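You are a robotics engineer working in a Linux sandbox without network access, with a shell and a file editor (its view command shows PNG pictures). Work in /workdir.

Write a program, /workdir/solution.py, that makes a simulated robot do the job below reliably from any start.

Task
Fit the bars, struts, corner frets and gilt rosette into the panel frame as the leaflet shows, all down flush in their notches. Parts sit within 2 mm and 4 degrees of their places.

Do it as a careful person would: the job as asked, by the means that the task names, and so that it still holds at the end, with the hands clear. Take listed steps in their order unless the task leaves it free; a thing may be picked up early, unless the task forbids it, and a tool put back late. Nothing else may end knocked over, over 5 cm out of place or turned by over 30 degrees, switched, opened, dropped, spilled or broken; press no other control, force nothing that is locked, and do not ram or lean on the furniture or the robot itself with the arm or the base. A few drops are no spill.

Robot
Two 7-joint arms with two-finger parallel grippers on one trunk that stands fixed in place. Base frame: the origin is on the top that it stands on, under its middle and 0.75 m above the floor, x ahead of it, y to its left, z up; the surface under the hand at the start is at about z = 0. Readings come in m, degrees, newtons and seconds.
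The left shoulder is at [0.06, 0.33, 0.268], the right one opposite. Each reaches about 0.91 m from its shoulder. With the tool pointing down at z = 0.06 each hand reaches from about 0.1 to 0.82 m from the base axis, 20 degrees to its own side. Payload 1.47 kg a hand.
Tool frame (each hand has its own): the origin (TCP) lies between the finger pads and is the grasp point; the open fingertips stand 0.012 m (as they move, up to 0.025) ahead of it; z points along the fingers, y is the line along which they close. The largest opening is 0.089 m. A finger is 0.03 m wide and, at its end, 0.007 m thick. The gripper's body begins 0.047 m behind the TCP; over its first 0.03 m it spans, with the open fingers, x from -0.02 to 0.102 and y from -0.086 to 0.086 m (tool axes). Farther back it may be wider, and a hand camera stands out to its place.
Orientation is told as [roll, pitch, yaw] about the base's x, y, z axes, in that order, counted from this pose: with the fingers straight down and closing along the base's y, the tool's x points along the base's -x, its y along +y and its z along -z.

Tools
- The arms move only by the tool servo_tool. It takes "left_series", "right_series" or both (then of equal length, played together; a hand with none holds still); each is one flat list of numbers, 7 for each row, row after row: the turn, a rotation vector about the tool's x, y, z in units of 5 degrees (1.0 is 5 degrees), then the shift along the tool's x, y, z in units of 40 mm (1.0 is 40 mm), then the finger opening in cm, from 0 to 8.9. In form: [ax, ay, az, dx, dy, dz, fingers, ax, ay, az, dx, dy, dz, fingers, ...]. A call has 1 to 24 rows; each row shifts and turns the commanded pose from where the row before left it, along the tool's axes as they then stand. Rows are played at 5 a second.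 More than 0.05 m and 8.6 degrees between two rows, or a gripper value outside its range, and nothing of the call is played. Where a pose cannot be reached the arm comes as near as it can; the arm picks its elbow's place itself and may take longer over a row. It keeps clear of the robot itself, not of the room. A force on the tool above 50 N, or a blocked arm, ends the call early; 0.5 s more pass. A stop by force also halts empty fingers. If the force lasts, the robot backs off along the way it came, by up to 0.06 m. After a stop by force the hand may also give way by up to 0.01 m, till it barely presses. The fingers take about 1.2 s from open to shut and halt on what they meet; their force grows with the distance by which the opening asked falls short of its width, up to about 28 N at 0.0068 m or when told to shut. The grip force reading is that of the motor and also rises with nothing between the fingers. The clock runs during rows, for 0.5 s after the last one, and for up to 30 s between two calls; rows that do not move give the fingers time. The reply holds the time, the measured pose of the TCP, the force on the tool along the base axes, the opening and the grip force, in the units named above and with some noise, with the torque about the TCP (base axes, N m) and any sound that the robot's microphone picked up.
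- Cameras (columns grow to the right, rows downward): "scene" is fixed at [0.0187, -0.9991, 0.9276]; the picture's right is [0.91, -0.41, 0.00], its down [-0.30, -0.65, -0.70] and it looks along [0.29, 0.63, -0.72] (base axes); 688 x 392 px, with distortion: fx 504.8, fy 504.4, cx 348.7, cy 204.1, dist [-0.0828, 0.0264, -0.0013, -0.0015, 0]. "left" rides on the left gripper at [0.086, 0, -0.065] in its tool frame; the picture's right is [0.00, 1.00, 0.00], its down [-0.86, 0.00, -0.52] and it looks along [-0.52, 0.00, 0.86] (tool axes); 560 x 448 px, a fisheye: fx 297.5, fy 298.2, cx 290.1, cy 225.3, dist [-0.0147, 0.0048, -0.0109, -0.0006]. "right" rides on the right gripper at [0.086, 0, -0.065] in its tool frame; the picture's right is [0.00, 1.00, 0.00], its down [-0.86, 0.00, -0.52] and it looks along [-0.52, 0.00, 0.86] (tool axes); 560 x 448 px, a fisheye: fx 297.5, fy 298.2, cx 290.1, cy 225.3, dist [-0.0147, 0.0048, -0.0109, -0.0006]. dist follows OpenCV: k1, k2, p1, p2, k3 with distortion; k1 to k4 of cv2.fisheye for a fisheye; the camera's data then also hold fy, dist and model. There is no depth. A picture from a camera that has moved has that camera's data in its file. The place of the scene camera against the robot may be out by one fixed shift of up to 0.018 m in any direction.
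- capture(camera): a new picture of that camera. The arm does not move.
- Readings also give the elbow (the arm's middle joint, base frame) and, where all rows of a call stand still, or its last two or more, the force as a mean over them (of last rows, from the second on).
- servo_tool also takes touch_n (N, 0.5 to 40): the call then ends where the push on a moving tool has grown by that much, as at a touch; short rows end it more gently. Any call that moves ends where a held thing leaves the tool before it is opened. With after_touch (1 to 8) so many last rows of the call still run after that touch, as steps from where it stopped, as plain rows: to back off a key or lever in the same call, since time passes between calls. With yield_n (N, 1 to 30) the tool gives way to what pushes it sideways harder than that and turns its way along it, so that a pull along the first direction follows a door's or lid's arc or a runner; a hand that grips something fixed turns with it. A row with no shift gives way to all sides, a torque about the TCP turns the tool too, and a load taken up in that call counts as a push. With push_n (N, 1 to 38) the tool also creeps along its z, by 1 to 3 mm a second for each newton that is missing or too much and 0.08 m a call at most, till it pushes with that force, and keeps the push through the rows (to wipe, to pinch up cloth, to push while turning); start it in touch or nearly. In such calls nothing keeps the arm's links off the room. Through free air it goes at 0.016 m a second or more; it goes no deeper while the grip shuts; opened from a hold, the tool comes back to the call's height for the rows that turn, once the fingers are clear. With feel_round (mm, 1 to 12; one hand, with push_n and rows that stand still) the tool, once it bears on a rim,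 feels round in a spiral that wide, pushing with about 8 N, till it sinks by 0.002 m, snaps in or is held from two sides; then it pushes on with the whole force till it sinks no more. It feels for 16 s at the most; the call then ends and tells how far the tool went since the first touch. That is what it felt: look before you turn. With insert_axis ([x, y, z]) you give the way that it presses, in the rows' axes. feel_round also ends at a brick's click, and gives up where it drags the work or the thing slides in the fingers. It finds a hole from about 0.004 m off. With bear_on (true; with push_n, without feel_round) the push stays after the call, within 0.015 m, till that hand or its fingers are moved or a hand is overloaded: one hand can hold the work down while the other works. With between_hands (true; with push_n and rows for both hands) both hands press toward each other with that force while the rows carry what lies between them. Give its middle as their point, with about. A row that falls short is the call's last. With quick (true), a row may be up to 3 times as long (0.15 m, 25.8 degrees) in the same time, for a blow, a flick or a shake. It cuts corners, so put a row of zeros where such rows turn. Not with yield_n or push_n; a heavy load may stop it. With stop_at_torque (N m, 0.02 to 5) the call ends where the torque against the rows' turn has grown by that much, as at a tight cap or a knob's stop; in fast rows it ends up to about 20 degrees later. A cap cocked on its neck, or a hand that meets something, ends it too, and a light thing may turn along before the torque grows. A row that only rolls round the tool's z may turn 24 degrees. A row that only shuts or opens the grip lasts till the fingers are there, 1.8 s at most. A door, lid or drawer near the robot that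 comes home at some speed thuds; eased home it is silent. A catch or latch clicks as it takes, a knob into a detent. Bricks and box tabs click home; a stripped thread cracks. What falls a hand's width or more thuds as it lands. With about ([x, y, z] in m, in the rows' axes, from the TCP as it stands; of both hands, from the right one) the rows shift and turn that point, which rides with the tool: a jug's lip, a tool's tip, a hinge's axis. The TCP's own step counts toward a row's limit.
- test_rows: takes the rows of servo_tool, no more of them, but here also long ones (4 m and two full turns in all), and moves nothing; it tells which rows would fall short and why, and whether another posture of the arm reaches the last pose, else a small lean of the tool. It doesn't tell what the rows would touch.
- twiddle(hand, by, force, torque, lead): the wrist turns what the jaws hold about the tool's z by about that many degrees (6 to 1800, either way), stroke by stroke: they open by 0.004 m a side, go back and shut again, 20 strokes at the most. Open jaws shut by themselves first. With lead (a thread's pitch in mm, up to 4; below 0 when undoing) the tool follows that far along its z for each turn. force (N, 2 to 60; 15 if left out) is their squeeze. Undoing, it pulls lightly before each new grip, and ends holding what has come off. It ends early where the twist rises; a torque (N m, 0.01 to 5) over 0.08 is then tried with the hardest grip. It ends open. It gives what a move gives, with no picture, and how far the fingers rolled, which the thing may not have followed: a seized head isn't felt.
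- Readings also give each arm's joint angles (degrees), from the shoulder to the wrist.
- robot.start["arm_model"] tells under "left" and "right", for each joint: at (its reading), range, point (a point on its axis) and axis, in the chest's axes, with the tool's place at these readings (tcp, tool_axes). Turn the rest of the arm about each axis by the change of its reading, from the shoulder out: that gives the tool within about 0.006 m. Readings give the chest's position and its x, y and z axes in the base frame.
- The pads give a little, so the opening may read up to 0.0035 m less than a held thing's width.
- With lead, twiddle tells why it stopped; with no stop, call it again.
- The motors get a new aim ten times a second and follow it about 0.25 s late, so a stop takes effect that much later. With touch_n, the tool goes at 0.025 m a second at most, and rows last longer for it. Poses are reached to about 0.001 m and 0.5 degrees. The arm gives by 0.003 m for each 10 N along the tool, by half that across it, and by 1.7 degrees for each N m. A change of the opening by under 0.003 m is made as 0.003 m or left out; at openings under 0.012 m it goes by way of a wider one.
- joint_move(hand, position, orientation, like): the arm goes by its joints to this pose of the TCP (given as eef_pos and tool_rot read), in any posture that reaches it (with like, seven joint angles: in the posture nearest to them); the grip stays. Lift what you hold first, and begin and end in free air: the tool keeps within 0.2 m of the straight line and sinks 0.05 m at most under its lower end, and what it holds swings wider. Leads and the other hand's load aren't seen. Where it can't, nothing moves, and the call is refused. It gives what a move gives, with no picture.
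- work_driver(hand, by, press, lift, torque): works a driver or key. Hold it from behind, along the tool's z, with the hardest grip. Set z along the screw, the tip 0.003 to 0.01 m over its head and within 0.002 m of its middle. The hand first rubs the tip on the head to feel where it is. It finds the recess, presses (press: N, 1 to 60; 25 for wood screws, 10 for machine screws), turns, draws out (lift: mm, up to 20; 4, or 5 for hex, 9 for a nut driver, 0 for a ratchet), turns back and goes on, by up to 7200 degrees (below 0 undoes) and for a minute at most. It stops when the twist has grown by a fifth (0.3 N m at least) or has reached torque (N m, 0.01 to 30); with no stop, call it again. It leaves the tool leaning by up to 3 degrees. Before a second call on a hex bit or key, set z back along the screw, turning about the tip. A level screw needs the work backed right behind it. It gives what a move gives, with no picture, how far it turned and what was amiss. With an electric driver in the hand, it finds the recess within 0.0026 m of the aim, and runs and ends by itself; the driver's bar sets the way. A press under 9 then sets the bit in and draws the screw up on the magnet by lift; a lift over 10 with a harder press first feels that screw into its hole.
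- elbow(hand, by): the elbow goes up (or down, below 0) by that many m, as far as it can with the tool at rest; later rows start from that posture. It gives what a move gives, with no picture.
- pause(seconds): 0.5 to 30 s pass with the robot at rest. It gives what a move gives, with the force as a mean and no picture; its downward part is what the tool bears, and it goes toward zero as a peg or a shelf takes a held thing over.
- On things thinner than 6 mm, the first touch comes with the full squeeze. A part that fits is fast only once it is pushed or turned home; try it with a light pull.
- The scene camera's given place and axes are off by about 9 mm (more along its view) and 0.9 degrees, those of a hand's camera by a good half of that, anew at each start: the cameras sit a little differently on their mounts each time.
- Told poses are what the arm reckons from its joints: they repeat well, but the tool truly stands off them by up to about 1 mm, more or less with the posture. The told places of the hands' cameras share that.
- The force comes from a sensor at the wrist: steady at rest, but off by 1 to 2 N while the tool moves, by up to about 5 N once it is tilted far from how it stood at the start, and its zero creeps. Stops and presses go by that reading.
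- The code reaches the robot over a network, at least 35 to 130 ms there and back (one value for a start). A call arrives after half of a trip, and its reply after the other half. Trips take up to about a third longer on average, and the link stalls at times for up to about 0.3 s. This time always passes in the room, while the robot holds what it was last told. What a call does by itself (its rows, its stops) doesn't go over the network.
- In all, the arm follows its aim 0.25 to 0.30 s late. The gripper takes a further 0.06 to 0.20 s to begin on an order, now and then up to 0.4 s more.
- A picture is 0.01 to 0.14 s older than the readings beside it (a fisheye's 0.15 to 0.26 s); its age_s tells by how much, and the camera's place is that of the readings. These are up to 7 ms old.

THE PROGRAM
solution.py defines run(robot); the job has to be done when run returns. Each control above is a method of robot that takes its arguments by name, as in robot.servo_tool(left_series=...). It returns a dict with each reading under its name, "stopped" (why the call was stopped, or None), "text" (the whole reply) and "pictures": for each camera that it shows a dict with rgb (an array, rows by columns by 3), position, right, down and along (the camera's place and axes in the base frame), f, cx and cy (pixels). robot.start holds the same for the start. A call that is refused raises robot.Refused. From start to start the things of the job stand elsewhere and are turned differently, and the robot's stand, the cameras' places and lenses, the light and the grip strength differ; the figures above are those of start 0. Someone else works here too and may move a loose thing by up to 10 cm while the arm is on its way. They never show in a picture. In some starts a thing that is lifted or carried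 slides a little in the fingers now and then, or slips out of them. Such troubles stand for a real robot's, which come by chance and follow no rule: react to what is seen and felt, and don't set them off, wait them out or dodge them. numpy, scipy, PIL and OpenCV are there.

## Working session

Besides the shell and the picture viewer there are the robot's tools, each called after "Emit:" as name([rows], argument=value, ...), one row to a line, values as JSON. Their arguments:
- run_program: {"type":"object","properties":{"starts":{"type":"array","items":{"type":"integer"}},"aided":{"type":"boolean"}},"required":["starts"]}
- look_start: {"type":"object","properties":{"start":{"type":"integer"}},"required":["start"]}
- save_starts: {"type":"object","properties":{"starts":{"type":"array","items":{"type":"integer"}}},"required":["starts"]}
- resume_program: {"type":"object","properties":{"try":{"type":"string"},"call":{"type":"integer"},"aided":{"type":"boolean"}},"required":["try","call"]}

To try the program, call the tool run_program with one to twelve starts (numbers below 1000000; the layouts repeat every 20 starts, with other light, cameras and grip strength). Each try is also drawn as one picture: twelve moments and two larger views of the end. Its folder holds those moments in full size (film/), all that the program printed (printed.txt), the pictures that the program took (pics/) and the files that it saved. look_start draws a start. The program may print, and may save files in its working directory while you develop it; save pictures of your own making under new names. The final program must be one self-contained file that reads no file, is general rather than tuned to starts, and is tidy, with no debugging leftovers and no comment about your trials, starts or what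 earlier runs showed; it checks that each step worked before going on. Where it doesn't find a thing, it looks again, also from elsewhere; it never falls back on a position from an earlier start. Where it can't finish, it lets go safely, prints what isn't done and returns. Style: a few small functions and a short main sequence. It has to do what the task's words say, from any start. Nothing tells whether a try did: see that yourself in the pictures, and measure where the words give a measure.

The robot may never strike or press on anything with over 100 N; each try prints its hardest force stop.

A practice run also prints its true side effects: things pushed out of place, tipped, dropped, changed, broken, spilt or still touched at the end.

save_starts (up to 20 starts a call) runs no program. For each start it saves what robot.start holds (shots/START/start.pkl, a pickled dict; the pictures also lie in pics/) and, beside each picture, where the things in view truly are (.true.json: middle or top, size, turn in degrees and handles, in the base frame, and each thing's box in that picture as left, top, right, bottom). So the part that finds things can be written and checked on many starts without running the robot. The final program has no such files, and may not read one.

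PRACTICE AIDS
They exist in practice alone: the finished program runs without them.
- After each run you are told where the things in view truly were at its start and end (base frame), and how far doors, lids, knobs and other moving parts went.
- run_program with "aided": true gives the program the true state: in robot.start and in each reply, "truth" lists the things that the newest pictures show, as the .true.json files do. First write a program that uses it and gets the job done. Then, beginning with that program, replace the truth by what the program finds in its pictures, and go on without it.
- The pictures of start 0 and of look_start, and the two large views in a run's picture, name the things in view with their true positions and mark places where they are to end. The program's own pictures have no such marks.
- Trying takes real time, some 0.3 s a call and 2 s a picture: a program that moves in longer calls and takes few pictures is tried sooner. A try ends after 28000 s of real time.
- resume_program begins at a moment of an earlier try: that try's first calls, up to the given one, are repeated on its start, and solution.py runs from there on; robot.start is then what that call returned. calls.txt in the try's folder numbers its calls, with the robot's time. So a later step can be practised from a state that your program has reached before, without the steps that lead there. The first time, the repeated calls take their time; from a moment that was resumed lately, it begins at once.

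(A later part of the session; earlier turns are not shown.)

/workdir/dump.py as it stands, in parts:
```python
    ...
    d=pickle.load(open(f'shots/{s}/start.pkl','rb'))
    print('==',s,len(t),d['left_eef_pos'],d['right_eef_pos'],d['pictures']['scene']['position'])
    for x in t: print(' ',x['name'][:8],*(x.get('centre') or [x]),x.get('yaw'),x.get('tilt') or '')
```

View /workdir/v/a.png

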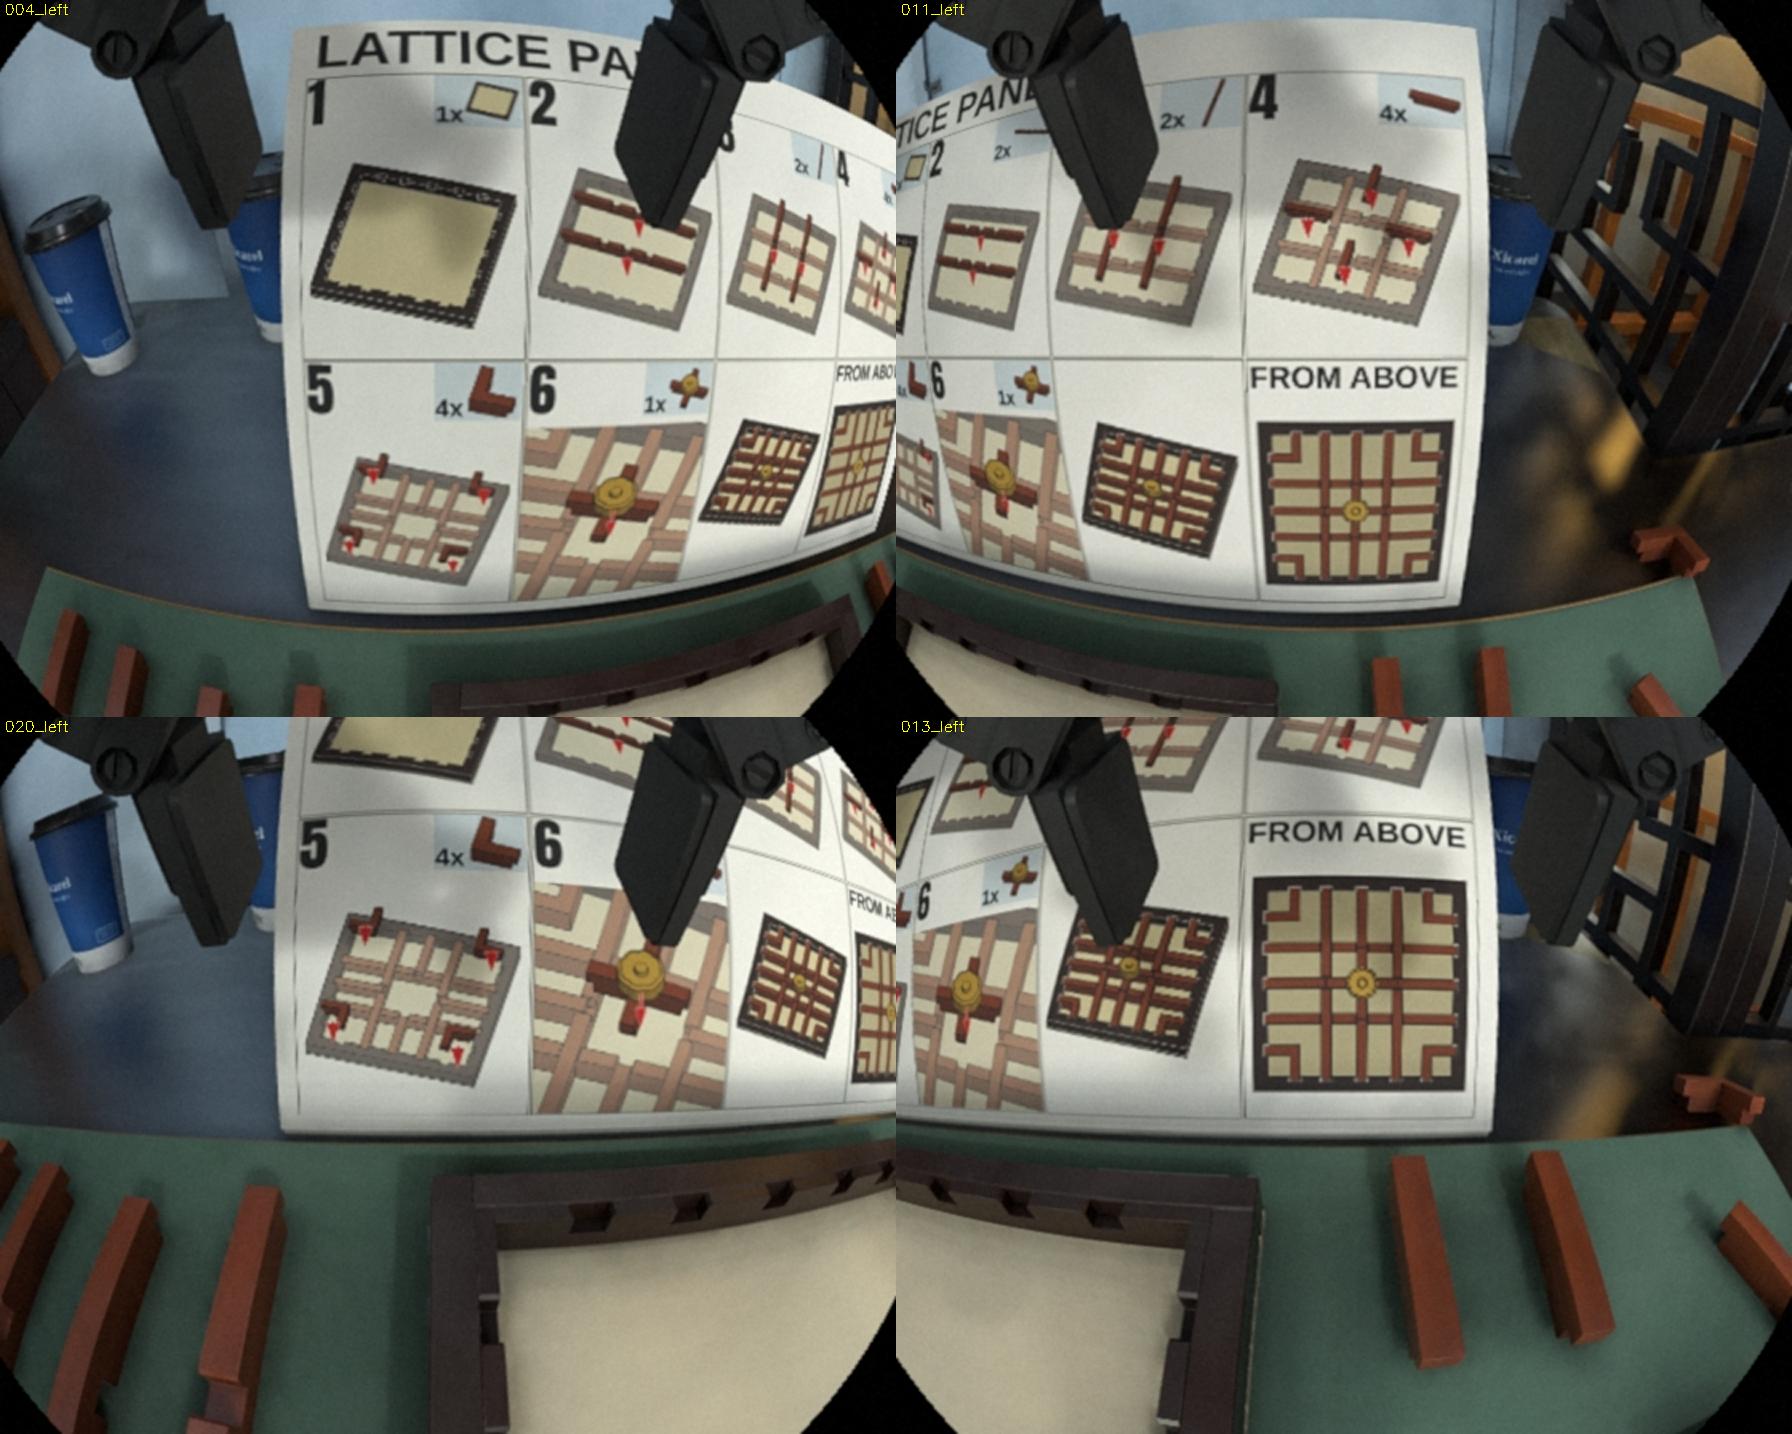

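View /workdir/v/b.png

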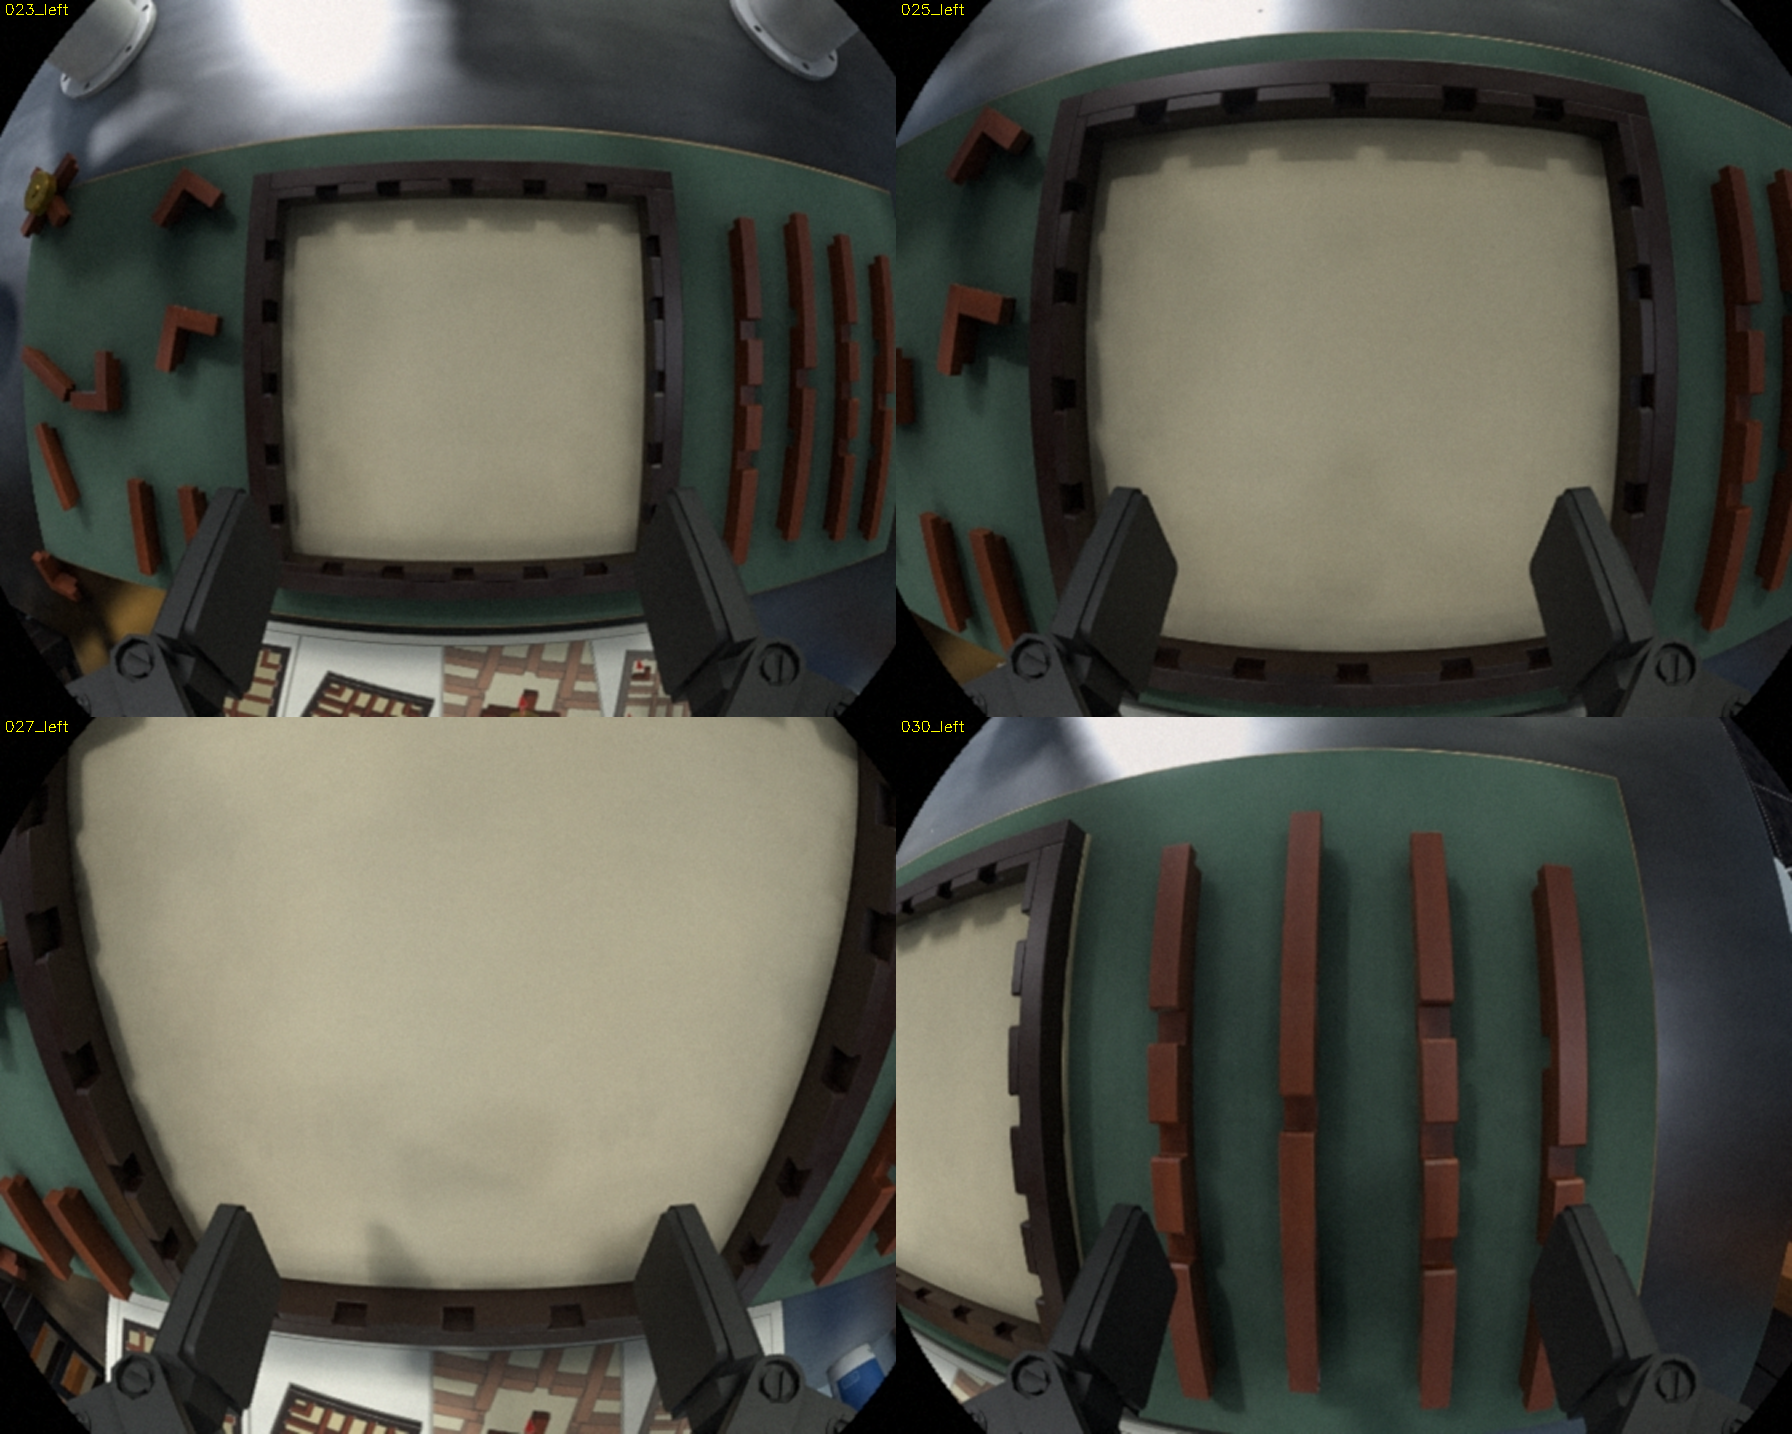

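View /workdir/v/c.png

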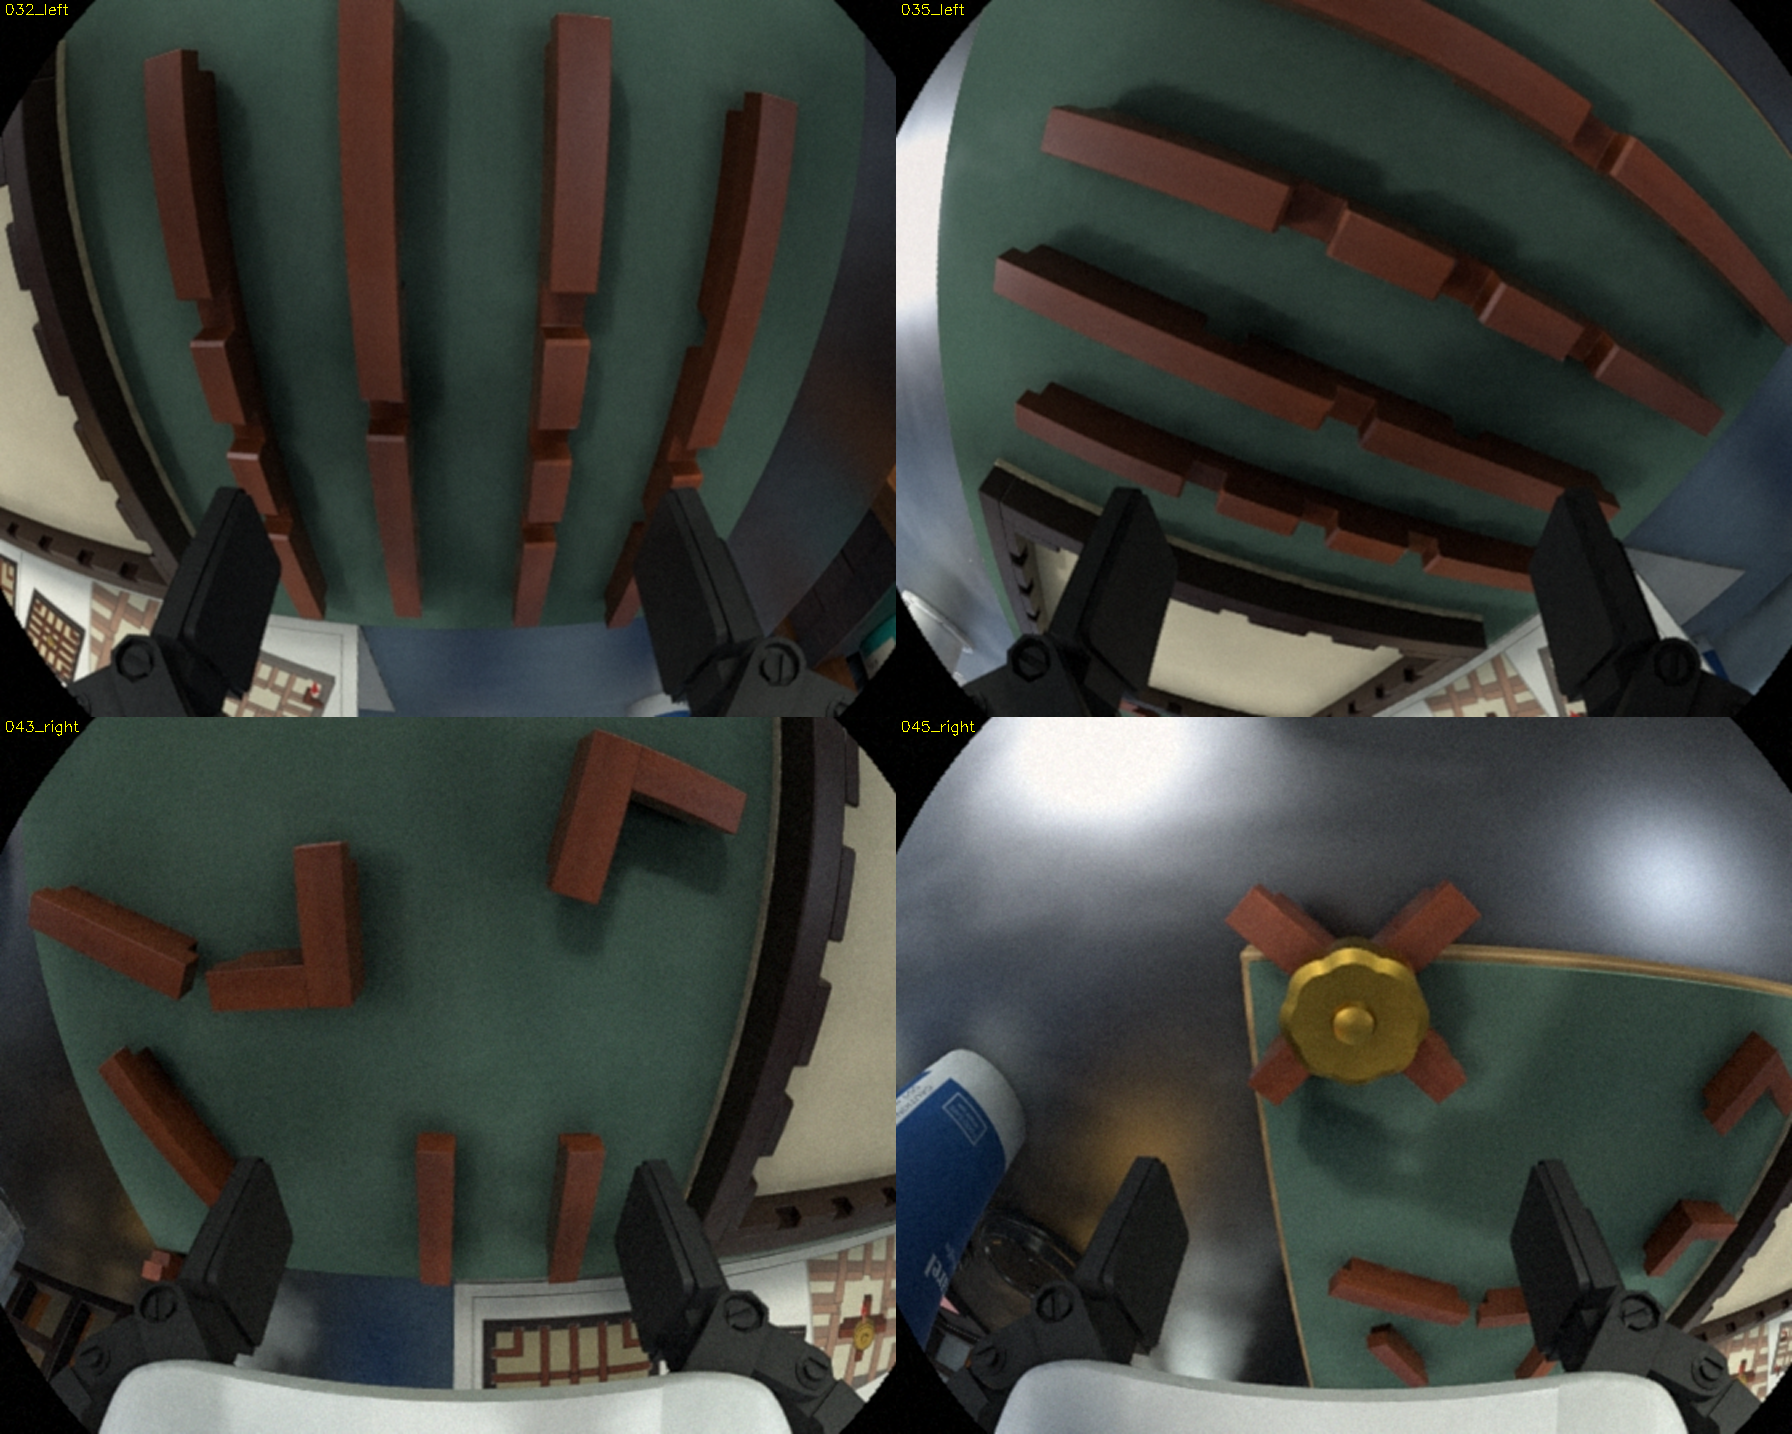

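```bash
cd /workdir; cat > dev.py <<'E'
import numpy as np, cv2, json
from scipy.spatial.transform import Rotation as Rot
def load(path):
    d=json.load(open(path+'.json')); d['rgb']=cv2.imread(path+'.png')[:,:,::-1].copy(); return d
def camR(p):
    R=np.array([p['right'],p['down'],p['along']]).T
    u,_,vt=np.linalg.svd(R); return u@vt
def proj(p,P,d=np.zeros(6)):
    R=camR(p); t=np.array(p['position'])+R@d[:3]; R=R@Rot.from_rotvec(d[3:]).as_matrix()
    q=(P-t)@R
    r=np.hypot(q[...,0],q[...,1])+1e-12; th=np.arctan2(r,q[...,2]); k=p['dist']; t2=th*th
    s=th*(1+t2*(k[0]+t2*(k[1]+t2*(k[2]+t2*k[3]))))/r
    return np.stack([p['f']*s*q[...,0]+p['cx'],p['fy']*s*q[...,1]+p['cy']],-1)
def ortho(p,c,ex,ey,w,h,res,d=np.zeros(6)):
    u,v=np.meshgrid((np.arange(int(w/res))+.5)*res-w/2,(np.arange(int(h/res))+.5)*res-h/2)
    P=np.array(c)+u[...,None]*np.array(ex)+v[...,None]*np.array(ey)
    uv=proj(p,P,d).astype(np.float32)
    return cv2.remap(p['rgb'],uv[...,0],uv[...,1],cv2.INTER_CUBIC)
def gam(im,g=0.55): return (255*(im/255.)**g).astype(np.uint8)
def save(n,im): cv2.imwrite(n,np.ascontiguousarray(im[:,:,::-1]))
def grid(im,w,h,res,step=0.01):
    im=im.copy()
    for k in range(-50,51):
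        x=int(round((k*step+w/2)/res-.5)); y=int(round((k*step+h/2)/res-.5))
        if 0<=x<im.shape[1]: cv2.line(im,(x,0),(x,8),(255,255,0),1); cv2.putText(im,str(int(k*step*1000)),(x-8,20),0,0.35,(255,255,0),1)
        if 0<=y<im.shape[0]: cv2.line(im,(0,y),(8,y),(255,255,0),1); cv2.putText(im,str(int(k*step*1000)),(10,y+4),0,0.35,(255,255,0),1)
    return im
E
python3 -c "
from dev import *
p=load('runs/003_start1/pics/025_left')
im=ortho(p,[0.388,0.024,0.034],[0,1,0],[1,0,0],0.3,0.3,0.00025)
save('v/a.png',grid(gam(im,0.5),0.3,0.3,0.00025))
p=load('runs/003_start1/pics/020_left')
a=cv2.resize(gam(p['rgb'][::-1,::-1][270:448,230:560],0.5),None,fx=4,fy=4,interpolation=cv2.INTER_CUBIC)
p=load('runs/003_start1/pics/013_left')
b=cv2.resize(gam(p['rgb'][::-1,::-1][80:258,150:480],0.8),None,fx=4,fy=4,interpolation=cv2.INTER_CUBIC)
save('v/b.png',np.vstack([a,b]))
"

```

```text
(no output)
```

View /workdir/v/a.png

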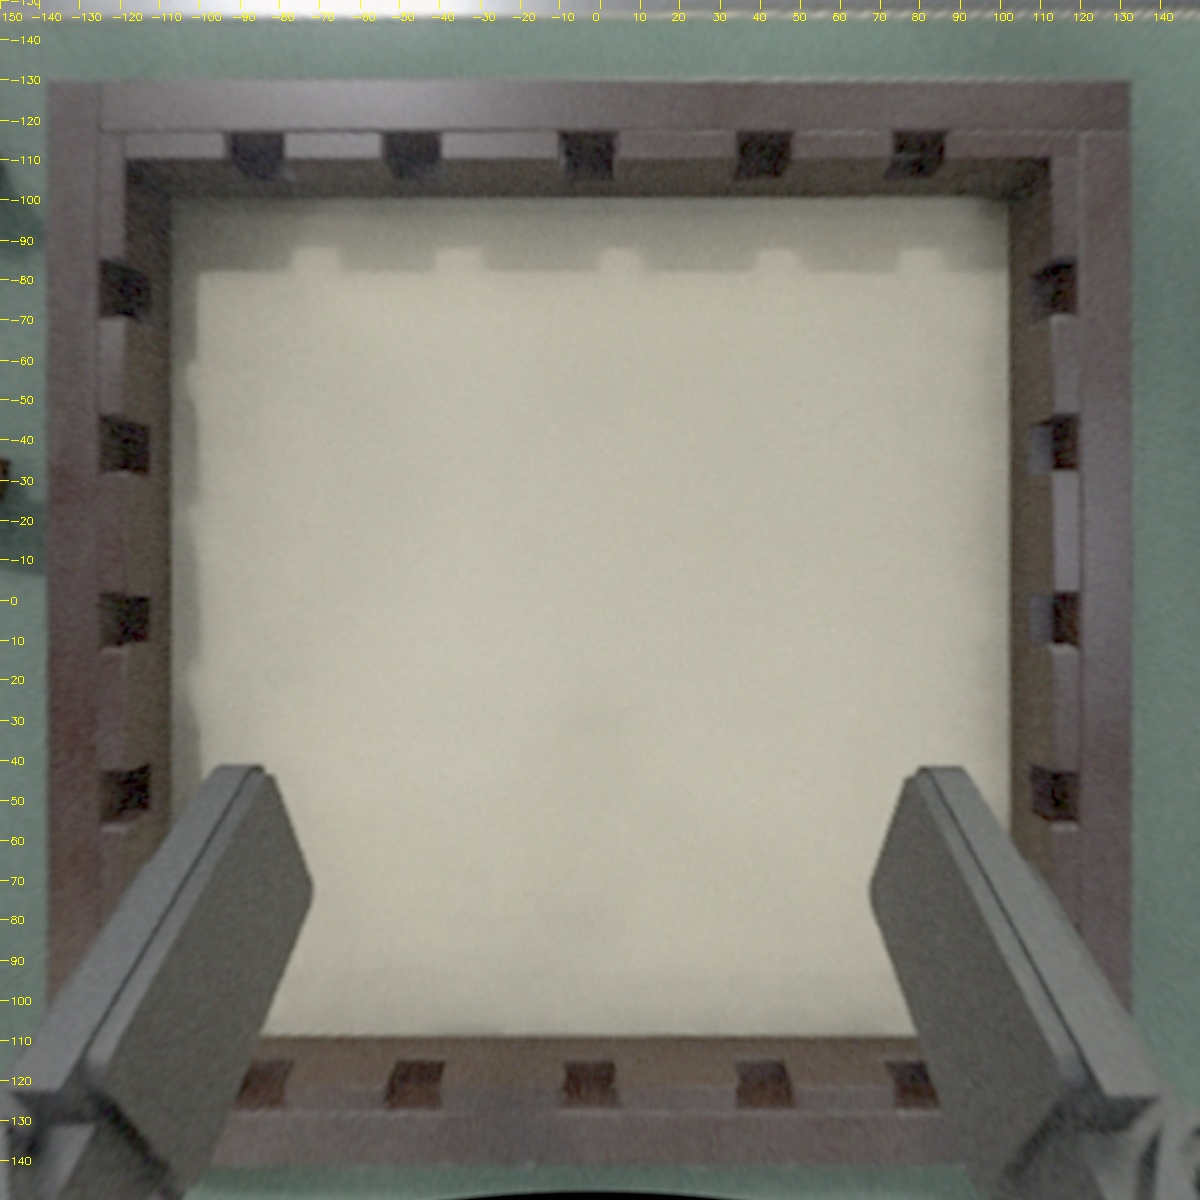

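View /workdir/v/b.png

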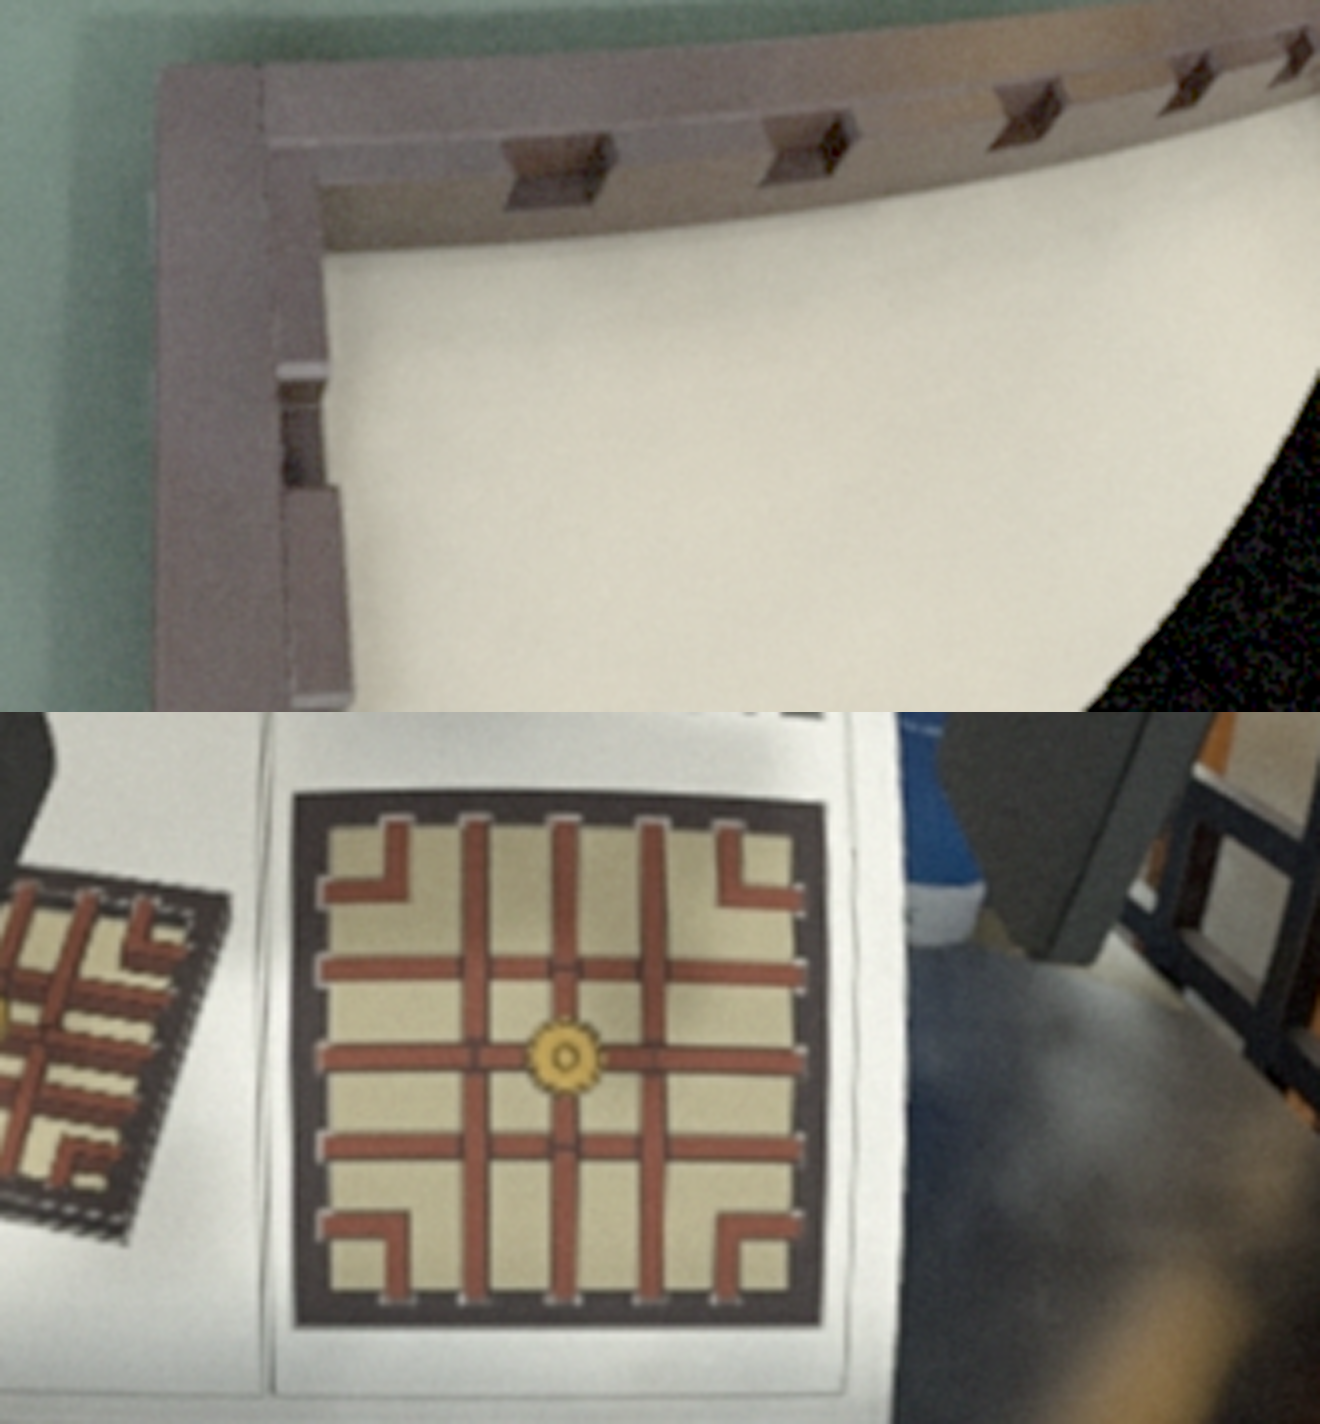

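```bash
cd /workdir; cat > vis0.py <<'E'
import numpy as np, cv2
from scipy.spatial.transform import Rotation as Rot
MM=1e-3
def pose(p=(0,0,0),rv=(0,0,0)):
    T=np.eye(4); T[:3,:3]=Rot.from_rotvec(rv).as_matrix(); T[:3,3]=p; return T
def apply(T,P): return P@T[:3,:3].T+T[:3,3]
inv=np.linalg.inv
def nudge(T,x):
    T=T.copy(); T[:3,:3]=Rot.from_rotvec(x[3:]).as_matrix()@T[:3,:3]; T[:3,3]+=x[:3]; return T
def spans(end,cuts,w):
    m=[-end]+[c+s*w/2 for c in cuts for s in (-1,1)]+[end]
    return list(zip(m[::2],m[1::2]))
def rail(top,low): return [(a,b,-6,6,0,9) for a,b in top]+[(a,b,-6,6,-9,0) for a,b in low]
def turned(bs,k):
    for _ in range(k): bs=[(-d,-c,a,b,e,f) for a,b,c,d,e,f in bs]
    return bs
def inside(B,P): return ((P[...,None,:]>B[:,0])&(P[...,None,:]<B[:,1])).all(-1).any(-1)
class Shape:
    def __init__(s,boxes,step=2.0):
        s.B=np.array(boxes,float).reshape(-1,3,2).transpose(0,2,1)*MM
        rows=[]
        for lo,hi in s.B:
            for a in range(3):
                b,c=(a+1)%3,(a+2)%3
                n=max(1,int((hi[a]-lo[a]-2*MM)/(step*MM)))
                for u in (lo[b],hi[b]):
                    for v in (lo[c],hi[c]):
                        P=np.zeros((n,3)); P[:,a]=lo[a]+MM+(np.arange(n)+.5)/n*(hi[a]-lo[a]-2*MM); P[:,b]=u; P[:,c]=v
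                        E=np.eye(3); Q=np.array([i*E[b]+j*E[c] for i in (-1,1) for j in (-1,1)])
                        occ=inside(s.B,P[:,None]+Q*1e-5)
                        for p,o in zip(P,occ):
                            if o.sum()==1: rows.append([p,E[a],-Q[o][0]])
        s.P,s.D,s.O=np.array(rows).transpose(1,0,2)
def blocked(B,T,eye,P):
    Ti=inv(T); e=apply(Ti,eye); d=apply(Ti,P)-e
    d=np.where(abs(d)<1e-9,1e-9,d)[:,None]
    t0=(B[:,0]-e)/d; t1=(B[:,1]-e)/d
    near=np.minimum(t0,t1).max(-1); far=np.maximum(t0,t1).min(-1)
    return ((near<far)&(near<1)&(far>0)).any(-1)
class View:
    def __init__(s,pic):
        s.pic=pic; s.told=np.eye(4)
        s.told[:3,:3]=Rot.from_matrix(np.array([pic['right'],pic['down'],pic['along']]).T).as_matrix(); s.told[:3,3]=pic['position']
        s.T=s.told.copy(); s.img=pic['rgb'].astype(np.float32)
        s.valid=np.ones(s.img.shape[:2],np.float32)
    def pixel(s,P):
        p=s.pic; q=(P-s.T[:3,3])@s.T[:3,:3]
        r=np.hypot(q[...,0],q[...,1])+1e-12; th=np.minimum(np.arctan2(r,q[...,2]),1.3); k=p['dist']; t2=th*th
        k=th*(1+t2*(k[0]+t2*(k[1]+t2*(k[2]+t2*k[3]))))/r
        return np.stack([p['f']*k*q[...,0]+p['cx'],p['fy']*k*q[...,1]+p['cy']],-1)
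def sample(im,uv):
    sh=uv.shape[:-1]; u=uv.reshape(sh[0],-1,2).astype(np.float32)
    return cv2.remap(im,u[...,0],u[...,1],cv2.INTER_LINEAR).reshape(sh+im.shape[2:])
def measure(v,shape,T,reach,others=(),dbg=None):
    eye=v.T[:3,3]; R=T[:3,:3]
    P=apply(T,shape.P); O=shape.O@R.T; D=shape.D@R.T
    uv=v.pixel(P); ok=sample(v.valid,uv)>.99
    idx=np.nonzero(ok)[0]
    for B,Tb in [(shape.B,T)]+list(others):
        idx=idx[~blocked(B,Tb,eye,P[idx]+O[idx]*2e-4)]
    if len(idx)==0: return np.zeros((0,3)),np.zeros((0,3)),np.zeros(0),np.zeros(0),idx
    P,O,D,uv=P[idx],O[idx],D[idx],uv[idx]
    J=np.stack([(v.pixel(P+e*1e-5)-uv)/1e-5 for e in np.eye(3)],-1)
    t=np.einsum('nij,nj->ni',J,D); t/=np.linalg.norm(t,axis=1,keepdims=True); n=t[:,::-1]*[1,-1]
    s=np.arange(-reach-1.5,reach+1.6,.5)
    prof=sample(v.img,uv[:,None,None]+n[:,None,None]*s[:,None,None]+t[:,None,None]*np.arange(-2,2.1)[:,None]).mean(2)
    g=np.linalg.norm(prof[:,4:]-prof[:,:-4],axis=-1); s=s[2:-2]
    pk=(g[:,1:-1]>=g[:,:-2])&(g[:,1:-1]>g[:,2:])
    sc=pk*np.sqrt(g[:,1:-1])*np.exp(-.5*(s[1:-1]/reach*1.2)**2)
    k=sc.argmax(1)+1; i=np.arange(len(k))
    a,b,c=g[i,k-1],g[i,k],g[i,k+1]
    off=s[k]+.25*np.clip((a-c)/np.minimum(a-2*b+c,-1e-6),-1,1)
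    w=(sc.max(1)>0)*b**2/(b**2+15**2)
    if dbg is not None: dbg.append((uv,uv+n*off[:,None],w))
    return P,np.einsum('ni,nij->nj',n,J),off,w,idx
def solve(A,r,w,sig,x0,scale):
    x=np.zeros(A.shape[1]); L=1/np.array(sig)**2
    for k in (3,2,1.4,1,1):
        ww=w/(1+((r-A@x)/(scale*k))**2)**2
        x=np.linalg.solve(A.T@(A*ww[:,None])+np.diag(L),A.T@(ww*r)-L*x0)
    return x
def draw(v,dbg,sc=2):
    im=cv2.resize((255*(v.pic['rgb']/255.)**.6).astype(np.uint8),None,fx=sc,fy=sc,interpolation=cv2.INTER_CUBIC)
    for uv,m,w in dbg:
        for a,b,ww in zip(uv,m,w):
            cv2.circle(im,tuple(((a+.5)*sc*16-8).astype(int)),8,(0,255,255),-1,cv2.LINE_AA,4)
    return im
def frame(nw=13.2,paper=-11.5,out=129,inn=110,back=116):
    side=[(back,out,-out,out,-13,9),(inn,back,-back,back,-13,0)]+[(inn,back,a,b,0,9) for a,b in spans(back,(-79,-42,0,42,79),nw)]
    s=Shape(sum([turned(side,k) for k in range(4)],[]),3)
    y=np.arange(-106,107,2.)
    for k in range(4):
        R=Rot.from_rotvec([0,0,k*np.pi/2]).as_matrix()
        s.P=np.vstack([s.P,np.c_[y*0+inn,y,y*0+paper]*MM@R.T]); s.D=np.vstack([s.D,np.tile(R@[0,1,0],(len(y),1))]); s.O=np.vstack([s.O,np.tile(R@[-1,0,1],(len(y),1))])
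    keep=s.P[:,2]>-12.9*MM
    s.P,s.D,s.O=s.P[keep],s.D[keep],s.O[keep]
    return s
def calibrate(views,F,FR,reaches=(14,10,7,4,3,2,2,1.5,1.5),mount=None):
    M=np.zeros(6) if mount is None else mount; E=np.zeros((len(views),6)); fx=np.zeros(6); F0=F
    for reach in reaches:
        As,rs,ws=[],[],[]
        for i,v in enumerate(views):
            v.T=nudge(v.told@pose(M[:3],M[3:]),E[i]); R=v.T[:3,:3]
            P,g,r,w,_=measure(v,FR,F,reach)
            A=np.zeros((len(r),12+6*len(views))); c=np.cross(P-v.T[:3,3],g)
            A[:,:6]=-np.c_[g@R,c@R]; A[:,6:12]=np.c_[g,np.cross(P-F[:3,3],g)]; A[:,12+6*i:18+6*i]=-np.c_[g,c]
            As.append(A); rs.append(r); ws.append(w*.3)
        x=solve(np.vstack(As),np.concatenate(rs),np.concatenate(ws),[6e-3]*3+[.01]*3+[.02,.02,3e-4,1e-4,1e-4,.05]+([4e-4]*3+[1e-3]*3)*len(views),np.r_[M,fx,E.ravel()],reach/3)
        M=M+x[:6]; fx+=x[6:12]; E+=x[12:].reshape(-1,6); F=nudge(F0,fx)
    for i,v in enumerate(views): v.T=nudge(v.told@pose(M[:3],M[3:]),E[i])
    return M,F,E
E
cat > t1.py <<'E'
from dev import *
from vis0 import *
np.set_printoptions(precision=2,suppress=True,linewidth=150)
vs=[View(load(f'runs/003_start1/pics/{n:03d}_left')) for n in (0,23,25,27,20,13,30,35,37,16,18)]
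for v in vs:
    v.valid[:]=0; cv2.circle(v.valid,(290,225),290,1,-1); v.valid[300:,40:180]=0; v.valid[300:,390:560]=0; v.valid[420:]=0
FR=frame()
M,F,E=calibrate(vs,pose([0.388,0.024,0.025]),FR,mount=np.array([0,0,0.006,0,0,0]))
print(M[:3]*1e3,np.degrees(M[3:]),F[:3,3]*1e3,np.degrees(Rot.from_matrix(F[:3,:3]).as_rotvec())); print(np.c_[E[:,:3]*1e3,np.degrees(E[:,3:])])
ims=[]
for i in (2,3,4,7):
    d=[]; measure(vs[i],FR,F,2,dbg=d); ims.append(draw(vs[i],d,1.6))
save('v/a.png',np.vstack([np.hstack(ims[:2]),np.hstack(ims[2:])]))
E
time python3 t1.py
```

```text
[ 5.96 -4.74  9.93] [ 0.11 -0.13 -0.17] [388.63  27.14  24.89] [ 0.   -0.    0.11]
[[ 0.36  0.33  0.05  0.04 -0.04  0.02]
 [ 0.28 -0.18 -0.07 -0.02 -0.03 -0.  ]
 [-0.39  0.18  0.18  0.02  0.04  0.01]
 [-0.29 -0.53 -0.67 -0.04  0.04 -0.  ]
 [ 0.47  0.23  0.35 -0.   -0.03  0.02]
 [ 0.41  0.13  0.27  0.01 -0.03 -0.01]
 [-0.12 -0.14  0.2  -0.02  0.01 -0.01]
 [ 0.02 -0.04  0.1  -0.01 -0.01 -0.  ]
 [-0.    0.02 -0.    0.   -0.   -0.  ]
 [-0.47 -0.1  -0.21 -0.01  0.03 -0.  ]
 [-0.26  0.1  -0.01  0.01  0.02 -0.01]]
real	0m1.683s
user	0m2.210s
sys	0m0.213s
```

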